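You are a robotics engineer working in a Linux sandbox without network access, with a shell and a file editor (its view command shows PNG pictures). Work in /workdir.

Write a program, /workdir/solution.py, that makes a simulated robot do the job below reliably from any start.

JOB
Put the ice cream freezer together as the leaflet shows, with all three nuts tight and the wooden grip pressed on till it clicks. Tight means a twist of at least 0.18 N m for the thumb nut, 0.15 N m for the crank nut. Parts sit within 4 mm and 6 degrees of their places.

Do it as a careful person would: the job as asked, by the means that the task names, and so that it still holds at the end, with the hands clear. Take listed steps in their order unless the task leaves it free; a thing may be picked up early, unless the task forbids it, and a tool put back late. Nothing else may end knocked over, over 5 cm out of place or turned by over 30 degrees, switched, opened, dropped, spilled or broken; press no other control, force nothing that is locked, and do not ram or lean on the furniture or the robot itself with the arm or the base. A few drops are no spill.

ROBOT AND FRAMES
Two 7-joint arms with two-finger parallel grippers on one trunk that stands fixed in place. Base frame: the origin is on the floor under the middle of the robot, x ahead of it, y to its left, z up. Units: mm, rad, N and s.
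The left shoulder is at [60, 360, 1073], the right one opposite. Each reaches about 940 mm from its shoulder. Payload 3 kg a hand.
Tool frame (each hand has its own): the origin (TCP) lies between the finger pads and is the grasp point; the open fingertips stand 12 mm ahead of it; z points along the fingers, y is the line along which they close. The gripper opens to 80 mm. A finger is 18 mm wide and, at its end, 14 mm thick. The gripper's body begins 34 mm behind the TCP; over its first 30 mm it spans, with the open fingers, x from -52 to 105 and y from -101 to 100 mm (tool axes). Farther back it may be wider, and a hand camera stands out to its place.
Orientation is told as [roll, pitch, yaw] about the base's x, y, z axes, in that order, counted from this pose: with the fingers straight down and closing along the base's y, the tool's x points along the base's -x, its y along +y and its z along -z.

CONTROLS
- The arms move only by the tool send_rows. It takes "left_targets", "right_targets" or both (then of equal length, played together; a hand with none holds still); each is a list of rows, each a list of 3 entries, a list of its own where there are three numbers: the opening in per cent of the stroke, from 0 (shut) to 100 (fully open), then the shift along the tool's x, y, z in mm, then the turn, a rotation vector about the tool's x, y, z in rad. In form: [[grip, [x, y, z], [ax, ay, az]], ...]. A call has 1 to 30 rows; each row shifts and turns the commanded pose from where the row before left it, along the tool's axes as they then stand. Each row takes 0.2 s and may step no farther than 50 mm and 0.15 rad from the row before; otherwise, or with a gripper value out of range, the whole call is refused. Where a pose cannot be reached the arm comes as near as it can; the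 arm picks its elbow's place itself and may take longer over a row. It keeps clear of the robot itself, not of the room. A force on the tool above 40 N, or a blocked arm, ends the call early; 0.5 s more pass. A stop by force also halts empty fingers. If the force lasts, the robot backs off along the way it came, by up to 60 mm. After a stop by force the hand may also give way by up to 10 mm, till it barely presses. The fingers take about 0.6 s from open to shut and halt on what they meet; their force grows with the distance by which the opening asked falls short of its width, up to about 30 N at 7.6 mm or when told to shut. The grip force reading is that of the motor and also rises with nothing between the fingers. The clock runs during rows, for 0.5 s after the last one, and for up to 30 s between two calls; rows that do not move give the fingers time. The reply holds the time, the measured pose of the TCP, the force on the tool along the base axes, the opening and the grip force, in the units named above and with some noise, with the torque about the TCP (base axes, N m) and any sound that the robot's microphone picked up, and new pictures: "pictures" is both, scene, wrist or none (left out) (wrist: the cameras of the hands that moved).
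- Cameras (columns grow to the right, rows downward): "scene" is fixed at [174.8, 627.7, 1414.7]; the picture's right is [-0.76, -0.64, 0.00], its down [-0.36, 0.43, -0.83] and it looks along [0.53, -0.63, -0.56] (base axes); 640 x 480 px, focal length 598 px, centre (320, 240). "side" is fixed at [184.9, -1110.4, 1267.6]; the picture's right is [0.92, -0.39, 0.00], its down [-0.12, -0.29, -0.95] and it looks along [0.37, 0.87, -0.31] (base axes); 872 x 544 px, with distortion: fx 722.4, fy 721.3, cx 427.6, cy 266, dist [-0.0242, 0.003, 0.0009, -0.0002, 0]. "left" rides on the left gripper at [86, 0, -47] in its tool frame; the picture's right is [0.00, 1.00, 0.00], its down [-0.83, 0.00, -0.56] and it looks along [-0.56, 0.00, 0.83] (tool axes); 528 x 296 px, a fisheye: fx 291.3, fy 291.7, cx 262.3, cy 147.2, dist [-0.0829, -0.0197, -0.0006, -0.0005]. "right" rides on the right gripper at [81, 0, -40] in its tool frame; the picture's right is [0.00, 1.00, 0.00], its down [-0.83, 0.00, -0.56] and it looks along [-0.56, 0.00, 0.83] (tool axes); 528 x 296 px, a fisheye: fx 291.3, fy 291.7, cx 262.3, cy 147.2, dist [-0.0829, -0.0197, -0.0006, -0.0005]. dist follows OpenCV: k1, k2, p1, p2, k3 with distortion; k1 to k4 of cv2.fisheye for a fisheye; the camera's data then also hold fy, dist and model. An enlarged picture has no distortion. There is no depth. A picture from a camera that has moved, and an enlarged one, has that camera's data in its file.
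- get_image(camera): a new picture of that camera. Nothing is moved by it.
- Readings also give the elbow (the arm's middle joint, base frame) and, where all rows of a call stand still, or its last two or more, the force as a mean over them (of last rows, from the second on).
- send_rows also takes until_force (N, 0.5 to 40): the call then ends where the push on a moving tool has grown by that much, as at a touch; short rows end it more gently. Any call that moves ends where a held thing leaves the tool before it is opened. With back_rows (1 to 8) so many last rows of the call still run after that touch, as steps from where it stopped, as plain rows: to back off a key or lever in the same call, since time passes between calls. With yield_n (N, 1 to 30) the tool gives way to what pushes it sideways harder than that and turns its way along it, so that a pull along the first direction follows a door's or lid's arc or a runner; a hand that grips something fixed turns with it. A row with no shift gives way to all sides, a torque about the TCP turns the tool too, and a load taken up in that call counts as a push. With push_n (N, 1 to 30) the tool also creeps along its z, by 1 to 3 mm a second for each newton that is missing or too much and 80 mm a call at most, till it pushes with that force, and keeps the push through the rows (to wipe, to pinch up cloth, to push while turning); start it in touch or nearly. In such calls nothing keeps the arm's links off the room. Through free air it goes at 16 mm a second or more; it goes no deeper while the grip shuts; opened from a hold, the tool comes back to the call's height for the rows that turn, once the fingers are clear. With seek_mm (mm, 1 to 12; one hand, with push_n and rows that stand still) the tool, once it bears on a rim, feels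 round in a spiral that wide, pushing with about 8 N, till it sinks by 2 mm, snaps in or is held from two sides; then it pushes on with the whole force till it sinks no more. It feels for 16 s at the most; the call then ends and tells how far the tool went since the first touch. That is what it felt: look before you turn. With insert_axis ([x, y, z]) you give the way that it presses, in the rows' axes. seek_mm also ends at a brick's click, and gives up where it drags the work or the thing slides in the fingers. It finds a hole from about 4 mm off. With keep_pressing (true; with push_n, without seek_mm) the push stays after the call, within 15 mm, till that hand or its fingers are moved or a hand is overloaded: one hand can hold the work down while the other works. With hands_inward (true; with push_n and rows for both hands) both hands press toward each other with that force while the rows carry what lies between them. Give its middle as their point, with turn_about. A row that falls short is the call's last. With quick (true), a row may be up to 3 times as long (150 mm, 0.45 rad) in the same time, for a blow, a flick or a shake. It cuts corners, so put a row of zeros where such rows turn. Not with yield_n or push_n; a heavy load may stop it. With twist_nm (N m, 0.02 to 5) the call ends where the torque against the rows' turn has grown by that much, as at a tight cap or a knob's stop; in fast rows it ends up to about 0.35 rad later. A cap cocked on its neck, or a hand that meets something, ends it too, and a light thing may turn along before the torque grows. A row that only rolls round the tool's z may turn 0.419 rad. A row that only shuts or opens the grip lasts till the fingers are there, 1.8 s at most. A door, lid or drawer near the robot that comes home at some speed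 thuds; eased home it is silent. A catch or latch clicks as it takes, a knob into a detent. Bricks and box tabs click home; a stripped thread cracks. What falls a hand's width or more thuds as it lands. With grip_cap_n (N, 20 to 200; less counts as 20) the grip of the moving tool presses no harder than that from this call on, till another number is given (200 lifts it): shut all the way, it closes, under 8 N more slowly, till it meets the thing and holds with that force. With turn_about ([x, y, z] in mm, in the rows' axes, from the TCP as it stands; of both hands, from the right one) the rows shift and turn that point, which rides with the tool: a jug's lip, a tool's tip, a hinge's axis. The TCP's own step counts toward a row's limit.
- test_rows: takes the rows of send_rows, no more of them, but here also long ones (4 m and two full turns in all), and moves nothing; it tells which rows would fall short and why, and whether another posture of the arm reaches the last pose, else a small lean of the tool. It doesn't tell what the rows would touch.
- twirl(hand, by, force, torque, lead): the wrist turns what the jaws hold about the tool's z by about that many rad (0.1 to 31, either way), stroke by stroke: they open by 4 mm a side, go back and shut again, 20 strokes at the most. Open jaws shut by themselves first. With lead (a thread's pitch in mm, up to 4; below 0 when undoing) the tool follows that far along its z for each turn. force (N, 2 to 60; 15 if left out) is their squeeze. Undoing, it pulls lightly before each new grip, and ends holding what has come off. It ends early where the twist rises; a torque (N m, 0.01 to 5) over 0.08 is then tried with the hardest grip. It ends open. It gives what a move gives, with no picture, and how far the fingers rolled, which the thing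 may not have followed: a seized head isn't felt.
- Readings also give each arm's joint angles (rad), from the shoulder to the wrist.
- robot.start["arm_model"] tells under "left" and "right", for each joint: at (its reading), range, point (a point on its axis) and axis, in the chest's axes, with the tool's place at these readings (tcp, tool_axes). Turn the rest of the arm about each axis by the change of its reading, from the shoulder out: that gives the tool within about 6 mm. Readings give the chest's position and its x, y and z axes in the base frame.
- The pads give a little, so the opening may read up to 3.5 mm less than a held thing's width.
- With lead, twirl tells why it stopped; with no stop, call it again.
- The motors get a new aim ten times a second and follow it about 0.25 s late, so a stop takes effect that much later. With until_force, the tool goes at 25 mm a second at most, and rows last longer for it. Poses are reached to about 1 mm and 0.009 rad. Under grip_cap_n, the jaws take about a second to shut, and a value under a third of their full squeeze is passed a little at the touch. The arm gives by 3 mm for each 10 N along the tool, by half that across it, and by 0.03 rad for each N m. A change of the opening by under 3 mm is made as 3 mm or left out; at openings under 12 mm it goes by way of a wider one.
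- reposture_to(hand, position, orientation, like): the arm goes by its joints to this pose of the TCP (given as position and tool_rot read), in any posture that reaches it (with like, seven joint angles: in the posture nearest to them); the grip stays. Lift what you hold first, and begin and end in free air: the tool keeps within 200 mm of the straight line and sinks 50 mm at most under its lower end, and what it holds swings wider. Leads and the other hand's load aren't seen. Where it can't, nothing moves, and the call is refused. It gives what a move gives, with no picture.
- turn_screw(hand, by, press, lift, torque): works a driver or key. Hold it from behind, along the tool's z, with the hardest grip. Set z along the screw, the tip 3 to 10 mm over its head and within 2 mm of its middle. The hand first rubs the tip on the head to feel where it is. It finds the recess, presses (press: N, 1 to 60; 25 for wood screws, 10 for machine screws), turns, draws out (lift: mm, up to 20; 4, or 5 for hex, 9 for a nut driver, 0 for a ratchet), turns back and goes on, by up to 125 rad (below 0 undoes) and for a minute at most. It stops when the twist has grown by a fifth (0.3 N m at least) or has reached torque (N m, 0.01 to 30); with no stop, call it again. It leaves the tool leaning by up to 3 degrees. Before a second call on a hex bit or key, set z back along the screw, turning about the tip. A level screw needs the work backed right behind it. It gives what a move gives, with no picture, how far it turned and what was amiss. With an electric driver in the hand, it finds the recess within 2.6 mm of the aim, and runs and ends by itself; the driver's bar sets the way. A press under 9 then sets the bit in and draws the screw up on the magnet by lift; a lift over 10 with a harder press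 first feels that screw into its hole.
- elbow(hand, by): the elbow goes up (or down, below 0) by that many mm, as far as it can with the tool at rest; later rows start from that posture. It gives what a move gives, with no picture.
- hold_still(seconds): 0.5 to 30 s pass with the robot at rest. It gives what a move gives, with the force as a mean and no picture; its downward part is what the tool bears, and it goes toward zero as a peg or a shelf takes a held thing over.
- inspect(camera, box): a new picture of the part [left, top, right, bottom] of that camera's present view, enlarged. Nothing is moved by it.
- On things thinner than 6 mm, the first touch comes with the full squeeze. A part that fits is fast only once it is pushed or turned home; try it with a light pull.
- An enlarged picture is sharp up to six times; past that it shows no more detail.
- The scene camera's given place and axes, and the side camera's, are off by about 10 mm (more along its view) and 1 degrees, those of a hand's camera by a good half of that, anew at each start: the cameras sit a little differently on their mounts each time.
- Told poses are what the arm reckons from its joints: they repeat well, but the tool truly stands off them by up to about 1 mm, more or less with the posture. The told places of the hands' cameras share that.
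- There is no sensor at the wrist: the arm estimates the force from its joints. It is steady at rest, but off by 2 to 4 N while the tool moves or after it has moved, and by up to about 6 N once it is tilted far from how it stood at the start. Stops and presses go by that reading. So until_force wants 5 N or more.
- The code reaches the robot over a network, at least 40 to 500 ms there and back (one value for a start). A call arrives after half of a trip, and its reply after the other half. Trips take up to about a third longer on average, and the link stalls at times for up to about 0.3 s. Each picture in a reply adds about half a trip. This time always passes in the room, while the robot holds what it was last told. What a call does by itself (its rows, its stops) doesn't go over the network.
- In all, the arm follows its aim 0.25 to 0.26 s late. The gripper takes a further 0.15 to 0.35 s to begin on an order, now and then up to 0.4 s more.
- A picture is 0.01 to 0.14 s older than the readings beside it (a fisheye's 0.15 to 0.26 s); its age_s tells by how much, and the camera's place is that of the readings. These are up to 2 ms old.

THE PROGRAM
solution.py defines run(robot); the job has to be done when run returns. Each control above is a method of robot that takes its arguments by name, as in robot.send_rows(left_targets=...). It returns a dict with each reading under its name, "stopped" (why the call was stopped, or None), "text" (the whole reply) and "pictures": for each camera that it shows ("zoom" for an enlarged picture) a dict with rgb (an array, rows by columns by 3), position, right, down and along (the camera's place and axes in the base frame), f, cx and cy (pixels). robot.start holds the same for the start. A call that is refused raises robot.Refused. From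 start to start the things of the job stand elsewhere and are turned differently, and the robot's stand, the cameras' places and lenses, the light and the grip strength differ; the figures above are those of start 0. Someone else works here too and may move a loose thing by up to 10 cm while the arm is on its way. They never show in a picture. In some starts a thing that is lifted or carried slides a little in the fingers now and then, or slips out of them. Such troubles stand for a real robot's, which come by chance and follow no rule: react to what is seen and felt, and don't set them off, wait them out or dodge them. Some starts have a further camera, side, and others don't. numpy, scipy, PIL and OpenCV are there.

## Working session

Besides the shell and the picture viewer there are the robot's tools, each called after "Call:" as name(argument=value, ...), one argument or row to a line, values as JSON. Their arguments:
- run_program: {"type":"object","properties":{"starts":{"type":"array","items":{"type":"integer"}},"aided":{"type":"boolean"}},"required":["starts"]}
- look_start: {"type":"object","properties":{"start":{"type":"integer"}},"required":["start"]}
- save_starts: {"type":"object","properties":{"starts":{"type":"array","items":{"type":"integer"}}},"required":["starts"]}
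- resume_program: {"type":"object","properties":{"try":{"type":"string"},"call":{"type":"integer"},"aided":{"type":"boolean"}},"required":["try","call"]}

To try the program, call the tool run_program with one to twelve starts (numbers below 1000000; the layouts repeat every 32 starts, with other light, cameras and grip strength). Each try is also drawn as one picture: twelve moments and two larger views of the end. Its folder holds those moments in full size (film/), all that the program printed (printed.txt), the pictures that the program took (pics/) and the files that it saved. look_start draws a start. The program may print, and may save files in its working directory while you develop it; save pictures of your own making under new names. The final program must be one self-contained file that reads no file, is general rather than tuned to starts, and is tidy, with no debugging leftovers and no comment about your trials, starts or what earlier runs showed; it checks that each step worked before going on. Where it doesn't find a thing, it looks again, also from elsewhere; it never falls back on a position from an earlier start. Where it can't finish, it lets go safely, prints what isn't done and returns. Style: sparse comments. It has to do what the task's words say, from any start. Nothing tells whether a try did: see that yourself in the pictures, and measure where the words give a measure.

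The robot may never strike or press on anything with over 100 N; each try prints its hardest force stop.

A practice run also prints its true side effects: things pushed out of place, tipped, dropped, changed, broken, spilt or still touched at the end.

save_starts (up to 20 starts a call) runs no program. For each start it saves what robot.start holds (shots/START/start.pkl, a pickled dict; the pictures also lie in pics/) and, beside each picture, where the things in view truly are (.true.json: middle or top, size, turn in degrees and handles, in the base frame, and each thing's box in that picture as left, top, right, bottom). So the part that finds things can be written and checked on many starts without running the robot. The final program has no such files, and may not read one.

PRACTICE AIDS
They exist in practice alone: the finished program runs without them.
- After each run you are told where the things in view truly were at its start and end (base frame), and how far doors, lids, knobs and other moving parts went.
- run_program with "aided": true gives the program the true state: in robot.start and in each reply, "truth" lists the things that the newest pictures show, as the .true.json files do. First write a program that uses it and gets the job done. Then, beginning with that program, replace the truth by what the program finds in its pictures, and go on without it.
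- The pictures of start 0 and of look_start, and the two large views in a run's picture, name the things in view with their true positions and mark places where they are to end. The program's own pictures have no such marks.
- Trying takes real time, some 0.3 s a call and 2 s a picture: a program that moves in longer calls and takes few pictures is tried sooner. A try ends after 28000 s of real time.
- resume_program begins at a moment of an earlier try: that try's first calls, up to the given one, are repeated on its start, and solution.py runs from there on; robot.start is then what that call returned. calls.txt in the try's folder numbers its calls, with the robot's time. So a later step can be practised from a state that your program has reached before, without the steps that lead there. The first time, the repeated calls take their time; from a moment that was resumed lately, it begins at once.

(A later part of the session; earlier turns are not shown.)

Call:
run_program(
  starts=[1,4,8,11,14,20,23,28],
  aided=true,
)

```text
start 1: the program ran to its end; ended at 29 s after 27 calls; force stops 0; side effects: none; picture: runs/014_start1/film.png
truly, at the start (base frame, mm): freezer tub middle [797.0, 20.0, 820.0], turned -96.0 degrees; cream can middle [821.0, 234.0, 799.0], turned -83.0 degrees; dasher middle [709.0, 221.0, 831.0], turned -83.0 degrees; can lid middle [822.0, 373.0, 754.0], turned -94.0 degrees; bridge middle [818.0, -289.0, 761.0], turned -82.0 degrees; crank arm middle [720.0, -238.0, 759.0], turned -78.0 degrees; thumb nut middle [597.0, -130.0, 748.0], turned -18.0 degrees; thumb nut middle [662.0, -159.0, 748.0], turned -26.0 degrees; crank nut middle [615.0, -288.0, 748.0], turned 2.0 degrees; wooden grip middle [749.0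, -322.0, 762.0], turned -2.0 degrees
truly, at the end (base frame, mm): freezer tub middle [797.0, 20.0, 820.0], turned -96.0 degrees; cream can middle [821.0, 234.0, 799.0], turned -83.0 degrees; dasher middle [709.0, 221.0, 831.0], turned -83.0 degrees; can lid middle [822.0, 373.0, 754.0], turned -94.0 degrees; bridge middle [818.0, -289.0, 761.0], turned -82.0 degrees; crank arm middle [720.0, -238.0, 759.0], turned -78.0 degrees; thumb nut middle [597.0, -130.0, 748.0], turned -18.0 degrees; thumb nut middle [662.0, -159.0, 748.0], turned -26.0 degrees; crank nut middle [615.0, -288.0, 748.0], turned 2.0 degrees; wooden grip middle [749.0, -322.0, 762.0], turned -2.0 degrees

start 4: the program ran to its end; ended at 32 s after 27 calls; force stops 0; side effects: none; picture: runs/014_start4/film.png
truly, at the start (base frame, mm): freezer tub middle [744.0, 31.0, 820.0], turned -85.0 degrees; cream can middle [886.0, 270.0, 799.0], turned -84.0 degrees; dasher middle [683.0, 218.0, 831.0], turned -78.0 degrees; can lid middle [720.0, 369.0, 754.0], turned -99.0 degrees; bridge middle [857.0, -296.0, 761.0], turned -116.0 degrees; crank arm middle [698.0, -224.0, 759.0], turned -106.0 degrees; thumb nut middle [674.0, -126.0, 748.0], turned -11.0 degrees; thumb nut middle [616.0, -171.0, 748.0], turned -21.0 degrees; crank nut middle [614.0, -324.0, 748.0], turned 29.0 degrees; wooden grip middle [737.0, -317.0, 762.0], turned 14.0 degrees
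truly, at the end (base frame, mm): freezer tub middle [744.0, 31.0, 820.0], turned -85.0 degrees; cream can middle [886.0, 270.0, 799.0], turned -84.0 degrees; dasher middle [683.0, 218.0, 831.0], turned -78.0 degrees; can lid middle [720.0, 369.0, 754.0], turned -99.0 degrees; bridge middle [857.0, -296.0, 761.0], turned -116.0 degrees; crank arm middle [698.0, -224.0, 759.0], turned -106.0 degrees; thumb nut middle [674.0, -126.0, 748.0], turned -11.0 degrees; thumb nut middle [616.0, -171.0, 748.0], turned -21.0 degrees; crank nut middle [614.0, -324.0, 748.0], turned 29.0 degrees; wooden grip middle [737.0, -317.0, 762.0], turned 14.0 degrees

start 8: the program ran to its end; ended at 31 s after 27 calls; force stops 0; side effects: none; picture: runs/014_start8/film.png
truly, at the start (base frame, mm): freezer tub middle [787.0, 17.0, 820.0], turned -102.0 degrees; cream can middle [851.0, 235.0, 799.0], turned -101.0 degrees; dasher middle [618.0, 235.0, 831.0], turned -79.0 degrees; can lid middle [818.0, 403.0, 754.0], turned -70.0 degrees; bridge middle [944.0, -265.0, 761.0], turned -53.0 degrees; crank arm middle [694.0, -192.0, 759.0], turned -116.0 degrees; thumb nut middle [581.0, -85.0, 748.0], turned -5.0 degrees; thumb nut middle [577.0, -206.0, 748.0], turned 34.0 degrees; crank nut middle [701.0, -290.0, 748.0], turned -1.0 degrees; wooden grip middle [635.0, -283.0, 762.0], turned -23.0 degrees
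truly, at the end (base frame, mm): freezer tub middle [787.0, 17.0, 820.0], turned -102.0 degrees; cream can middle [851.0, 235.0, 799.0], turned -101.0 degrees; dasher middle [618.0, 235.0, 831.0], turned -79.0 degrees; can lid middle [818.0, 403.0, 754.0], turned -70.0 degrees; bridge middle [944.0, -265.0, 761.0], turned -53.0 degrees; crank arm middle [694.0, -192.0, 759.0], turned -116.0 degrees; thumb nut middle [581.0, -85.0, 748.0], turned -5.0 degrees; thumb nut middle [577.0, -206.0, 748.0], turned 34.0 degrees; crank nut middle [701.0, -290.0, 748.0], turned -1.0 degrees; wooden grip middle [635.0, -283.0, 762.0], turned -23.0 degrees

start 11: the program ran to its end; ended at 41 s after 27 calls; force stops 0; side effects: none; picture: runs/014_start11/film.png
truly, at the start (base frame, mm): freezer tub middle [825.0, 23.0, 820.0], turned -72.0 degrees; cream can middle [860.0, 269.0, 799.0], turned -82.0 degrees; dasher middle [642.0, 105.0, 831.0], turned -112.0 degrees; can lid middle [673.0, 346.0, 754.0], turned -98.0 degrees; bridge middle [843.0, -250.0, 761.0], turned -86.0 degrees; crank arm middle [712.0, -219.0, 759.0], turned -84.0 degrees; thumb nut middle [578.0, -165.0, 748.0], turned -29.0 degrees; thumb nut middle [653.0, -224.0, 748.0], turned 8.0 degrees; crank nut middle [622.0, -286.0, 748.0], turned -35.0 degrees; wooden grip middle [776.0, -380.0, 762.0], turned -32.0 degrees
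truly, at the end (base frame, mm): freezer tub middle [825.0, 23.0, 820.0], turned -72.0 degrees; cream can middle [860.0, 269.0, 799.0], turned -82.0 degrees; dasher middle [642.0, 105.0, 831.0], turned -112.0 degrees; can lid middle [673.0, 346.0, 754.0], turned -98.0 degrees; bridge middle [843.0, -250.0, 761.0], turned -86.0 degrees; crank arm middle [712.0, -219.0, 759.0], turned -84.0 degrees; thumb nut middle [578.0, -165.0, 748.0], turned -29.0 degrees; thumb nut middle [653.0, -224.0, 748.0], turned 8.0 degrees; crank nut middle [622.0, -286.0, 748.0], turned -35.0 degrees; wooden grip middle [776.0, -380.0, 762.0], turned -32.0 degrees

start 14: the program ran to its end; ended at 33 s after 27 calls; force stops 0; side effects: none; picture: runs/014_start14/film.png
truly, at the start (base frame, mm): freezer tub middle [783.0, 9.0, 820.0], turned -89.0 degrees; cream can middle [839.0, 220.0, 799.0], turned -87.0 degrees; dasher middle [647.0, 210.0, 831.0], turned -99.0 degrees; can lid middle [665.0, 336.0, 754.0], turned -105.0 degrees; bridge middle [947.0, -247.0, 761.0], turned -59.0 degrees; crank arm middle [786.0, -261.0, 759.0], turned -75.0 degrees; thumb nut middle [660.0, -164.0, 748.0], turned 39.0 degrees; thumb nut middle [584.0, -127.0, 748.0], turned -11.0 degrees; crank nut middle [715.0, -169.0, 748.0], turned -38.0 degrees; wooden grip middle [638.0, -325.0, 762.0], turned -28.0 degrees
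truly, at the end (base frame, mm): freezer tub middle [783.0, 9.0, 820.0], turned -89.0 degrees; cream can middle [839.0, 220.0, 799.0], turned -87.0 degrees; dasher middle [647.0, 210.0, 831.0], turned -99.0 degrees; can lid middle [665.0, 336.0, 754.0], turned -105.0 degrees; bridge middle [947.0, -247.0, 761.0], turned -59.0 degrees; crank arm middle [786.0, -261.0, 759.0], turned -75.0 degrees; thumb nut middle [660.0, -164.0, 748.0], turned 39.0 degrees; thumb nut middle [584.0, -127.0, 748.0], turned -11.0 degrees; crank nut middle [715.0, -169.0, 748.0], turned -38.0 degrees; wooden grip middle [638.0, -325.0, 762.0], turned -28.0 degrees

start 20: the program ran to its end; ended at 30 s after 27 calls; force stops 0; side effects: none; picture: runs/014_start20/film.png
truly, at the start (base frame, mm): freezer tub middle [773.0, 28.0, 820.0], turned -93.0 degrees; cream can middle [930.0, 228.0, 799.0], turned -85.0 degrees; dasher middle [770.0, 290.0, 831.0], turned -65.0 degrees; can lid middle [630.0, 386.0, 754.0], turned -62.0 degrees; bridge middle [893.0, -242.0, 761.0], turned -122.0 degrees; crank arm middle [731.0, -179.0, 759.0], turned -64.0 degrees; thumb nut middle [626.0, -114.0, 748.0], turned -21.0 degrees; thumb nut middle [623.0, -199.0, 748.0], turned -18.0 degrees; crank nut middle [622.0, -273.0, 748.0], turned -37.0 degrees; wooden grip middle [830.0, -384.0, 762.0], turned -13.0 degrees
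truly, at the end (base frame, mm): freezer tub middle [773.0, 28.0, 820.0], turned -93.0 degrees; cream can middle [930.0, 228.0, 799.0], turned -85.0 degrees; dasher middle [770.0, 290.0, 831.0], turned -65.0 degrees; can lid middle [630.0, 386.0, 754.0], turned -62.0 degrees; bridge middle [893.0, -242.0, 761.0], turned -122.0 degrees; crank arm middle [731.0, -179.0, 759.0], turned -64.0 degrees; thumb nut middle [626.0, -114.0, 748.0], turned -21.0 degrees; thumb nut middle [623.0, -199.0, 748.0], turned -18.0 degrees; crank nut middle [622.0, -273.0, 748.0], turned -37.0 degrees; wooden grip middle [830.0, -384.0, 762.0], turned -13.0 degrees

start 23: the program ran to its end; ended at 34 s after 27 calls; force stops 0; side effects: none; picture: runs/014_start23/film.png
truly, at the start (base frame, mm): freezer tub middle [752.0, 29.0, 820.0], turned -86.0 degrees; cream can middle [791.0, 226.0, 799.0], turned -57.0 degrees; dasher middle [637.0, 241.0, 831.0], turned -68.0 degrees; can lid middle [748.0, 404.0, 754.0], turned -117.0 degrees; bridge middle [885.0, -252.0, 761.0], turned -97.0 degrees; crank arm middle [713.0, -223.0, 759.0], turned -49.0 degrees; thumb nut middle [749.0, -128.0, 748.0], turned -35.0 degrees; thumb nut middle [622.0, -193.0, 748.0], turned 4.0 degrees; crank nut middle [658.0, -346.0, 748.0], turned -21.0 degrees; wooden grip middle [805.0, -390.0, 762.0], turned 23.0 degrees
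truly, at the end (base frame, mm): freezer tub middle [752.0, 29.0, 820.0], turned -86.0 degrees; cream can middle [791.0, 226.0, 799.0], turned -57.0 degrees; dasher middle [637.0, 241.0, 831.0], turned -68.0 degrees; can lid middle [748.0, 404.0, 754.0], turned -117.0 degrees; bridge middle [885.0, -252.0, 761.0], turned -97.0 degrees; crank arm middle [713.0, -223.0, 759.0], turned -49.0 degrees; thumb nut middle [749.0, -128.0, 748.0], turned -35.0 degrees; thumb nut middle [622.0, -193.0, 748.0], turned 4.0 degrees; crank nut middle [658.0, -346.0, 748.0], turned -21.0 degrees; wooden grip middle [805.0, -390.0, 762.0], turned 23.0 degrees

start 28: the program ran to its end; ended at 32 s after 27 calls; force stops 0; side effects: none; picture: runs/014_start28/film.png
truly, at the start (base frame, mm): freezer tub middle [740.0, 36.0, 820.0], turned -86.0 degrees; cream can middle [904.0, 155.0, 799.0], turned -67.0 degrees; dasher middle [807.0, 279.0, 831.0], turned -74.0 degrees; can lid middle [670.0, 363.0, 754.0], turned -99.0 degrees; bridge middle [874.0, -232.0, 761.0], turned -85.0 degrees; crank arm middle [774.0, -209.0, 759.0], turned -49.0 degrees; thumb nut middle [607.0, -32.0, 748.0], turned -10.0 degrees; thumb nut middle [602.0, -143.0, 748.0], turned -22.0 degrees; crank nut middle [674.0, -306.0, 748.0], turned 29.0 degrees; wooden grip middle [675.0, -235.0, 762.0], turned -27.0 degrees
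truly, at the end (base frame, mm): freezer tub middle [740.0, 36.0, 820.0], turned -86.0 degrees; cream can middle [904.0, 155.0, 799.0], turned -67.0 degrees; dasher middle [807.0, 279.0, 831.0], turned -74.0 degrees; can lid middle [670.0, 363.0, 754.0], turned -99.0 degrees; bridge middle [874.0, -232.0, 761.0], turned -85.0 degrees; crank arm middle [774.0, -209.0, 759.0], turned -49.0 degrees; thumb nut middle [607.0, -32.0, 748.0], turned -10.0 degrees; thumb nut middle [602.0, -143.0, 748.0], turned -22.0 degrees; crank nut middle [674.0, -306.0, 748.0], turned 29.0 degrees; wooden grip middle [675.0, -235.0, 762.0], turned -27.0 degrees
```

```bash
cd /workdir; ls -ld --time-style=full-iso runs/01[4-9]*/* runs/02*/* | grep -E 'start.pkl|film.png'
```

```text
-rw-r--r-- 1 agent agent 1111448 1970-01-01 00:00:00.000000000 +0000 runs/014_start1/film.png
-rw-r--r-- 1 agent agent 3289140 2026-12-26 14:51:35.844639101 +0000 runs/014_start1/start.pkl
-rw-r--r-- 1 agent agent 1272224 1970-01-01 00:00:00.000000000 +0000 runs/014_start11/film.png
-rw-r--r-- 1 agent agent 3289151 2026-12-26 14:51:04.431696567 +0000 runs/014_start11/start.pkl
-rw-r--r-- 1 agent agent 1266123 1970-01-01 00:00:00.000000000 +0000 runs/014_start14/film.png
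-rw-r--r-- 1 agent agent 3289143 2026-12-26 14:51:30.871918046 +0000 runs/014_start14/start.pkl
-rw-r--r-- 1 agent agent 1088575 1970-01-01 00:00:00.000000000 +0000 runs/014_start20/film.png
-rw-r--r-- 1 agent agent 3289148 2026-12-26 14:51:08.919696366 +0000 runs/014_start20/start.pkl
-rw-r--r-- 1 agent agent 1340605 1970-01-01 00:00:00.000000000 +0000 runs/014_start23/film.png
-rw-r--r-- 1 agent agent 3289142 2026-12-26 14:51:34.245991055 +0000 runs/014_start23/start.pkl
-rw-r--r-- 1 agent agent 1262144 1970-01-01 00:00:00.000000000 +0000 runs/014_start28/film.png
-rw-r--r-- 1 agent agent 3289144 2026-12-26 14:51:32.963695286 +0000 runs/014_start28/start.pkl
-rw-r--r-- 1 agent agent 1293419 1970-01-01 00:00:00.000000000 +0000 runs/014_start4/film.png
-rw-r--r-- 1 agent agent 3289146 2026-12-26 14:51:08.591764251 +0000 runs/014_start4/start.pkl
-rw-r--r-- 1 agent agent 1102280 1970-01-01 00:00:00.000000000 +0000 runs/014_start8/film.png
-rw-r--r-- 1 agent agent 3289142 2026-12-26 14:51:04.365089951 +0000 runs/014_start8/start.pklls: cannot access 'runs/02*/*': No such file or directory
```

```bash
cd /workdir; ls; ls dev; ls runs; cat dev/base.py; cat solution.py | tail -60
```

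```text
dev
pics
runs
shots
solution.py
start0
tab.py
base.py
cal0.py
dims1.py
dims2.py
dims3.py
dims4.py
mont.py
par1.pkl
par2.pkl
par3.pkl
vis0.py
002_start1
004_start0
005_start0
006_start0
007_start0
008_start0
009_start0
010_start0
011_start0
012_start0
013_start0
014_start1
014_start11
014_start14
014_start20
014_start23
014_start28
014_start4
014_start8
import numpy as np, cv2, pickle
from scipy.spatial.transform import Rotation as Rot
R0=np.diag([-1.,1,-1])
def rot(rpy): return Rot.from_euler('xyz',rpy).as_matrix()@R0
def Rz(a): return Rot.from_rotvec([0,0,a]).as_matrix()
def Ry(a): return Rot.from_rotvec([0,a,0]).as_matrix()
def pose(yaw,tilt=0,head=None):
    head=yaw if head is None else head
    return Rz(head)@Ry(-tilt)@Rz(yaw-head)@R0
A=np.array
class H:
    def __init__(s,robot,name):
        s.r=robot;s.n=name;s.up(robot.start);s.g=min(100,robot.start[name+'_opening']/.8) if robot.start[name+'_grip_force']<5 else 0
    def up(s,d):
        s.d=d;s.p=np.array(d[s.n+'_position']);s.R=rot(d[s.n+'_tool_rot'])
    def go(s,p,R=None,step=40,quiet=False,**kw):
        p=np.array(p,float);R=s.R if R is None else R
        rv=Rot.from_matrix(s.R.T@R).as_rotvec()
        n=int(max(1,np.ceil(np.linalg.norm(p-s.p)/step),np.ceil(np.linalg.norm(rv)/.14)))
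        rows=[];Rc=s.R
        for i in range(n):
            rows.append([s.g,(Rc.T@(p-s.p)/n).tolist(),(rv/n).tolist()]);Rc=Rc@Rot.from_rotvec(rv/n).as_matrix()
        d=s.r.send_rows(**{s.n+'_targets':rows},**kw);s.up(d)
        if not quiet or d['stopped']: s.say()
        return d
    def fine(s,p,R):
        s.go(p,R,quiet=True);s.go(p,R)
    def by(s,v,**kw): return s.go(s.p+v,**kw)
    def say(s):
        d=s.d;n=s.n
        print(n[0],d['clock'],d[n+'_position'],d[n+'_tool_rot'],'F',d[n+'_contact_force'],'M',d[n+'_moment'],'o',d[n+'_opening'],d[n+'_grip_force'],(d['stopped'] or '')[:60],[l[:400] for l in d['text'].split('\n') if not l.startswith(('left_','right_','chest','clock','stopped in row')) and 'joints allow' not in l])
    def grip(s,g,**kw):
        s.g=g;d=s.r.send_rows(**{s.n+'_targets':[[g,[0,0,0],[0,0,0]]]},**kw);s.up(d);s.say();return d
    def still(s,n=2,**kw):
        d=s.r.send_rows(**{s.n+'_targets':[[s.g,[0,0,0],[0,0,0]]]*n},**kw);s.up(d);s.say();return d
    def call(s,f,**kw):
        d=getattr(s.r,f)(**kw);s.up(d);s.say();return d
    def zoom(s,name,P,half):
        s.r.hold_still(seconds=0.5)
        c=np.array([[0,-.83,-.56],[1,0,0],[0,-.56,.83]])
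        v=c.T@(s.R.T@(A(P)-s.p)-[86,0,-47]);r=np.hypot(*v[:2]);t=np.arctan2(r,v[2]);u=v[:2]/r*t*(1-.0829*t*t)*291.5+[262,147]
        u=np.clip(u,[10,10],[518,286]);hy=min(half,u[1],296-u[1])
        d=s.r.inspect(camera=s.n,box=[int(max(0,u[0]-half)),int(u[1]-hy),int(min(528,u[0]+half)),int(u[1]+hy)])
        save(name,d);return d
def save(name,d):
    for c,p in d['pictures'].items():
        cv2.imwrite(f'{name}.png',p['rgb'][...,::-1])
    pickle.dump(d,open(name+'.pkl','wb'))
def truth(robot,show=()):
    T={}
    for c in('scene','side'):
        for t in robot.get_image(camera=c)['truth']: T[t['name']]=t
    for n in show: print('  TRUE',n,*[T[n][k] for k in('centre','yaw','tilt','foot_top_z')] if n in T else [None])
    return T
        n=int(max(1,np.ceil(np.linalg.norm(p-s.p)/step),np.ceil(np.linalg.norm(rv)/.14)))
        rows=[];Rc=s.R
        for i in range(n):
            rows.append([s.g,(Rc.T@(p-s.p)/n).tolist(),(rv/n).tolist()]);Rc=Rc@Rot.from_rotvec(rv/n).as_matrix()
        d=s.r.send_rows(**{s.n+'_targets':rows},**kw);s.up(d)
        if not quiet or d['stopped']: s.say()
        return d
    def fine(s,p,R):
        s.go(p,R,quiet=True);s.go(p,R)
    def by(s,v,**kw): return s.go(s.p+v,**kw)
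    def say(s):
        d=s.d;n=s.n
        print(n[0],d['clock'],d[n+'_position'],d[n+'_tool_rot'],'F',d[n+'_contact_force'],'M',d[n+'_moment'],'o',d[n+'_opening'],d[n+'_grip_force'],(d['stopped'] or '')[:60],[l[:400] for l in d['text'].split('\n') if not l.startswith(('left_','right_','chest','clock','stopped in row')) and 'joints allow' not in l])
    def grip(s,g,**kw):
        s.g=g;d=s.r.send_rows(**{s.n+'_targets':[[g,[0,0,0],[0,0,0]]]},**kw);s.up(d);s.say();return d
    def still(s,n=2,**kw):
        d=s.r.send_rows(**{s.n+'_targets':[[s.g,[0,0,0],[0,0,0]]]*n},**kw);s.up(d);s.say();return d
    def call(s,f,**kw):
        d=getattr(s.r,f)(**kw);s.up(d);s.say();return d
    def zoom(s,name,P,half):
        s.r.hold_still(seconds=0.5)
        c=np.array([[0,-.83,-.56],[1,0,0],[0,-.56,.83]])
        v=c.T@(s.R.T@(A(P)-s.p)-[86,0,-47]);r=np.hypot(*v[:2]);t=np.arctan2(r,v[2]);u=v[:2]/r*t*(1-.0829*t*t)*291.5+[262,147]
        u=np.clip(u,[10,10],[518,286]);hy=min(half,u[1],296-u[1])
        d=s.r.inspect(camera=s.n,box=[int(max(0,u[0]-half)),int(u[1]-hy),int(min(528,u[0]+half)),int(u[1]+hy)])
        save(name,d);return d
def save(name,d):
    for c,p in d['pictures'].items():
        cv2.imwrite(f'{name}.png',p['rgb'][...,::-1])
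    pickle.dump(d,open(name+'.pkl','wb'))
def truth(robot,show=()):
    T={}
    for c in('scene','side'):
        for t in robot.get_image(camera=c)['truth']: T[t['name']]=t
    for n in show: print('  TRUE',n,*[T[n][k] for k in('centre','yaw','tilt','foot_top_z')] if n in T else [None])
    return T
def both(robot,L,R,pl,Rl,pr,Rr):
    n=1
    for h,p,Q in((L,pl,Rl),(R,pr,Rr)): n=int(max(n,np.ceil(np.linalg.norm(A(p)-h.p)/45),np.ceil(Rot.from_matrix(h.R.T@Q).magnitude()/.14)))
    kw={}
    for h,p,Q in((L,pl,Rl),(R,pr,Rr)):
        rv=Rot.from_matrix(h.R.T@Q).as_rotvec();rows=[];Rc=h.R
        for i in range(n):
            rows.append([h.g,(Rc.T@(A(p)-h.p)/n).tolist(),(rv/n).tolist()]);Rc=Rc@Rot.from_rotvec(rv/n).as_matrix()
        kw[h.n+'_targets']=rows+[[h.g,[0,0,0],[0,0,0]]]*2
    d=robot.send_rows(**kw);L.up(d);R.up(d);return d
def run(robot):
    L=H(robot,'left');R=H(robot,'right')
    pickle.dump(robot.start,open('start.pkl','wb'))
    t=[t for t in robot.start['truth'] if t['name']=='freezer tub'][0];c=A(t['centre'])+[0,0,40]
    for h in(L,R): save(h.n+'_f0',robot.inspect(camera=h.n,box=[90,230,434,296]))
    d=both(robot,L,R,[680,230,1080],pose(0,-.35),[680,-230,1080],pose(0,-.35))
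    for h in(L,R):
        save(h.n+'_s0',robot.inspect(camera=h.n,box=[72,0,452,296]))
    for h in(L,R): save(h.n+'_f1',robot.inspect(camera=h.n,box=[90,230,434,296]))
    pickle.dump(d,open('survey.pkl','wb'))
    for h,s in((L,1),(R,-1)):
        for k,(p,Q) in enumerate([(c+[-70,30*s,170],pose(0)),(c+[-90,40*s,170],pose(-s*1.2,.15,0)),(c+[-110,10*s,170],pose(-s*2.6,.4,0))]):
            h.go(p,Q,quiet=True);h.zoom(f'{h.n}_t{k}',c,140)
        h.go([600,250*s,1080],pose(-s*1.2),quiet=True)
```

```bash
cd /workdir; cat dev/vis0.py; cat dev/mont.py; ls runs/014_start1 runs/014_start1/pics
```

```text
import numpy as np, cv2, pickle
from scipy.spatial.transform import Rotation as Rot
from scipy.optimize import least_squares
R0=np.diag([-1.,1,-1])
def rot(rpy): return Rot.from_euler('xyz',rpy).as_matrix()@R0
def frame(R=np.eye(3),p=(0,0,0)):
    T=np.eye(4);T[:3,:3]=R;T[:3,3]=p;return T
def twist(x): return frame(Rot.from_rotvec(x[3:6]).as_matrix(),x[:3])
def upright(x,y,z,yaw): return twist([x,y,z,0,0,yaw])
def ap(T,P): return P@T[:3,:3].T+T[:3,3]
inv=np.linalg.inv
class Solid:
    def __init__(s,planes,pts,dirs,void=None,barrel=None):
        s.planes,s.pts,s.dirs,s.void,s.barrel=planes,pts,dirs,void,barrel
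def lines(segs,n):
    P=[];D=[]
    for a,b in segs:
        a=np.array(a,float);b=np.array(b,float);t=((np.arange(n)+.5)/n)[:,None]
        P.append(a+t*(b-a));D.append(np.tile((b-a)/np.linalg.norm(b-a),(n,1)))
    return np.vstack(P),np.vstack(D)
def circle(x,y,z,r,n):
    a=(np.arange(n)+.5)*2*np.pi/n
    return np.c_[x+r*np.cos(a),y+r*np.sin(a),np.full(n,z)],np.c_[-np.sin(a),np.cos(a),np.zeros(n)]
def cone_planes(x,y,z0,z1,r0,r1,n):
    a=(np.arange(n)+.5)*2*np.pi/n;c=np.cos(np.pi/n);k=c*(r1-r0)/(z1-z0)
    N=np.c_[np.cos(a),np.sin(a),np.full(n,-k)];d=N@[x,y,z0]+c*r0
    return np.vstack([np.c_[N,d]/np.hypot(1,k),[[0,0,1,z1],[0,0,-1,-z0]]])
def cyl(x,y,z0,z1,r0,r1=None,hole=0,n=32,ends=(1,1),hz=None):
    r1=r0 if r1 is None else r1
    E=[circle(x,y,z,r,n) for z,r,e in ((z0,r0,ends[0]),(z1,r1,ends[1])) if e]
    if hole: E.append(circle(x,y,z1,hole,n))
    if not E: E=[(np.zeros((0,3)),np.zeros((0,3)))]
    return Solid(cone_planes(x,y,z0,z1,r0,r1,24),np.vstack([e[0] for e in E]),np.vstack([e[1] for e in E]),cone_planes(x,y,z0-1,z1+1,hole,hole,24) if hole else None,(x,y,z0,z1,r0,r1))
def box(x0,x1,y0,y1,z0,z1,n=6):
    S=[((x0,y,z),(x1,y,z)) for y in(y0,y1) for z in (z0,z1)]+[((x,y0,z),(x,y1,z)) for x in(x0,x1) for z in (z0,z1)]+[((x,y,z0),(x,y,z1)) for x in(x0,x1) for y in (y0,y1)]
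    return Solid(np.array([[1,0,0,x1],[-1,0,0,-x0],[0,1,0,y1],[0,-1,0,-y0],[0,0,1,z1],[0,0,-1,-z0]],float),*lines(S,n))
def ngon(z,r,n=16):
    a=np.arange(n+1)*2*np.pi/n;V=np.c_[r*np.cos(a),r*np.sin(a),np.full(n+1,z)]
    return list(zip(V[:-1],V[1:]))
def marks(segs,n): return Solid(None,*lines(segs,n))
def span(pl,P,C,pad):
    a=(C-P)@pl[:,:3].T;b=pl[:,3]+pad-P@pl[:,:3].T
    t=b/np.where(abs(a)<1e-9,1e-9,a)
    return np.where(a<=-1e-9,t,0).max(1).clip(0),np.where(a>-1e-9,t,1).min(1)
def hidden(solids,P,C):
    h=np.zeros(len(P),bool)
    for s in solids:
        if s.planes is None: continue
        lo,hi=span(s.planes,P,C,-.15);m=hi>lo
        if s.void is not None:
            a,b=span(s.void,P,C,.35);m&=~((a<=lo)&(b>=hi))
        h|=m
    return h
def outline(solids,C):
    P=[s.pts for s in solids];D=[s.dirs for s in solids]
    for s in solids:
        if s.barrel:
            x,y,z0,z1,r0,r1=s.barrel;k=(r1-r0)/(z1-z0)
            d=np.hypot(C[0]-x,C[1]-y);w=np.arccos(np.clip((r0+k*(C[2]-z0))/d,-1,1));a=np.arctan2(C[1]-y,C[0]-x)
            p,t=lines([((x+r0*np.cos(b),y+r0*np.sin(b),z0),(x+r1*np.cos(b),y+r1*np.sin(b),z1)) for b in (a-w,a+w)],8)
            if w<.05 or w>3.1: p=p+1e4
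            P.append(p);D.append(t)
    return np.vstack(P),np.vstack(D)
class Shot:
    def __init__(s,f,hand):
        d=pickle.load(open(f+'.pkl','rb'));c=d['pictures']['zoom'];s.c=c;s.name=f;s.hand=hand;s.d=d
        s.T=frame(np.array([c['right'],c['down'],c['along']]).T,c['position'])
        u,_,vt=np.linalg.svd(s.T[:3,:3]);s.T[:3,:3]=u@vt
        s.rgb=c['rgb'];s.im=cv2.GaussianBlur(np.sqrt(c['rgb'].astype(np.float32)+8),(0,0),.8)
    def proj(s,P,T):
        v=ap(inv(T),P);return v[:,:2]/v[:,2:]*s.c['f']+[s.c['cx'],s.c['cy']]
    def find(s,u,n,w):
        off=np.arange(-w-1,w+1.01,.5,dtype=np.float32);t=np.c_[-n[:,1],n[:,0]];pr=0
        for k in(-1.5,0,1.5):
            q=((u+k*t)[:,None]+off[None,:,None]*n[:,None]).astype(np.float32)-SHIFT
            pr=pr+cv2.remap(s.im,q[...,0],q[...,1],cv2.INTER_LINEAR)/3
        g=np.linalg.norm(pr[:,2:]-pr[:,:-2],axis=2);off=off[1:-1]
        pk=(g[:,1:-1]>=g[:,2:])&(g[:,1:-1]>g[:,:-2])
        sc=np.where(pk,np.sqrt(g[:,1:-1])*np.exp(-(off[1:-1]/w)**2),0);j=sc.argmax(1)+1;i=np.arange(len(u))
        a,b,c=g[i,j-1],g[i,j],g[i,j+1]
        return off[j]+.25*(a-c)/np.minimum(a-2*b+c,-1e-6),b*(sc.max(1)>0)
SHIFT=0.0
def joint(items,par,free,ws,verbose=True,sig={},fs=.5):
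    # items: (shot, fn(par)->(solids,Tobj,Tcam))
    for w in ws:
        M=[]
        for sh,fn in items:
            so,To,Tc=fn(par);C=ap(inv(To),Tc[:3,3]);P,D=outline(so,C)
            u=sh.proj(ap(To,P),Tc);t=sh.proj(ap(To,P+.1*D),Tc)-u;L=np.linalg.norm(t,axis=1)+1e-12;n=np.c_[-t[:,1],t[:,0]]/L[:,None]
            H,W=sh.im.shape[:2]
            ok=~hidden(so,P,C)&(u.min(1)>w+3)&(u[:,0]<W-w-3)&(u[:,1]<H-w-3)&(L>.02)
            idx=np.where(ok)[0]
            if len(idx)==0: M.append((idx,np.zeros((0,2)),np.zeros((0,2)),np.zeros(0)));continue
            o,g=sh.find(u[ok],n[ok],w);k=g>.2
            M.append((idx[k],(u[ok]+o[:,None]*n[ok])[k],n[ok][k],np.minimum(g[k],1)**.5))
        x0=np.array([par[k] for k in free],float)
        def res(x):
            p=dict(par);p.update(zip(free,x));r=[]
            for (sh,fn),(idx,q,n,wt) in zip(items,M):
                so,To,Tc=fn(p);P,D=outline(so,ap(inv(To),Tc[:3,3]))
                r.append(((sh.proj(ap(To,P[idx]),Tc)-q)*n).sum(1)*wt)
            r.append((x-x0)*.3)
            r.append([(p[k]-v[0])/v[1]*.3 for k,v in sig.items() for _ in range(10)])
            return np.concatenate(r)
        o=least_squares(res,x0,loss='cauchy',f_scale=max(fs,w/5),max_nfev=8,x_scale='jac');par=dict(par);par.update(zip(free,o.x))
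        if verbose: print(w,len(o.fun),np.median(abs(o.fun)).round(2),end=' | ')
    if verbose: print('\n',{k:round(float(par[k]),3) for k in free})
    return par
def draw(sh,so,To,Tc,scale=1):
    im=cv2.resize(sh.rgb[...,::-1].copy(),None,fx=scale,fy=scale,interpolation=cv2.INTER_CUBIC);C=ap(inv(To),Tc[:3,3]);P,D=outline(so,C)
    u=sh.proj(ap(To,P[~hidden(so,P,C)]),Tc)
    for q in u:
        if abs(q).max()<3000: cv2.circle(im,tuple(np.round(((q-SHIFT+.5)*scale-.5)*16).astype(int)),16,(0,255,0),-1,cv2.LINE_AA,4)
    return im
import sys,cv2,numpy as np
def mont(files,out,cols=3,w=520,flip=False):
    ims=[]
    for f in files:
        a=cv2.imread(f) if isinstance(f,str) else f
        if flip: a=cv2.rotate(a,cv2.ROTATE_180)
        s=w/max(a.shape[:2]);a=cv2.resize(a,None,fx=s,fy=s,interpolation=cv2.INTER_AREA if s<1 else cv2.INTER_CUBIC)
        if isinstance(f,str): cv2.putText(a,f.split('/')[-1][:-4],(3,14),0,.5,(0,255,255),1)
        ims.append(a)
    h=max(a.shape[0] for a in ims)
    rows=(len(ims)+cols-1)//cols
    o=np.zeros((rows*h,cols*w,3),np.uint8)
    for i,a in enumerate(ims): o[i//cols*h:i//cols*h+a.shape[0],i%cols*w:i%cols*w+a.shape[1]]=a
    cv2.imwrite(out,o)
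if __name__=='__main__':
    a=sys.argv[1:];flip='-f' in a;a=[x for x in a if x!='-f']
    mont(a[3:],a[0],int(a[1]),int(a[2]),flip)
runs/014_start1:
calls.txt
film
film.png
left_f0.pkl
left_f0.png
left_f1.pkl
left_f1.png
left_s0.pkl
left_s0.png
left_t0.pkl
left_t0.png
left_t1.pkl
left_t1.png
left_t2.pkl
left_t2.png
pics
printed.txt
right_f0.pkl
right_f0.png
right_f1.pkl
right_f1.png
right_s0.pkl
right_s0.png
right_t0.pkl
right_t0.png
right_t1.pkl
right_t1.png
right_t2.pkl
right_t2.png
solution.py
start.pkl
survey.pkl

runs/014_start1/pics:
000_left.json
000_left.png
000_right.json
000_right.png
000_scene.json
000_scene.png
000_side.json
000_side.png
001_zoom.json
001_zoom.png
002_zoom.json
002_zoom.png
004_zoom.json
004_zoom.png
005_zoom.json
005_zoom.png
006_zoom.json
006_zoom.png
007_zoom.json
007_zoom.png
011_zoom.json
011_zoom.png
014_zoom.json
014_zoom.png
018_zoom.json
018_zoom.png
023_zoom.json
023_zoom.png
026_zoom.json
026_zoom.png
030_zoom.json
030_zoom.png
```

```bash
cd /workdir; python3 dev/mont.py /tmp/m1.png 4 440 $(for s in 1 4 8 11 14 20 23 28; do echo runs/014_start$s/left_s0.png runs/014_start$s/right_s0.png; done); python3 dev/mont.py /tmp/m2.png 3 560 $(for s in 1 4 8 11 14 20; do echo runs/014_start$s/left_f0.png runs/014_start$s/left_f1.png runs/014_start$s/right_f1.png; done)
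```

```text
(no output)
```

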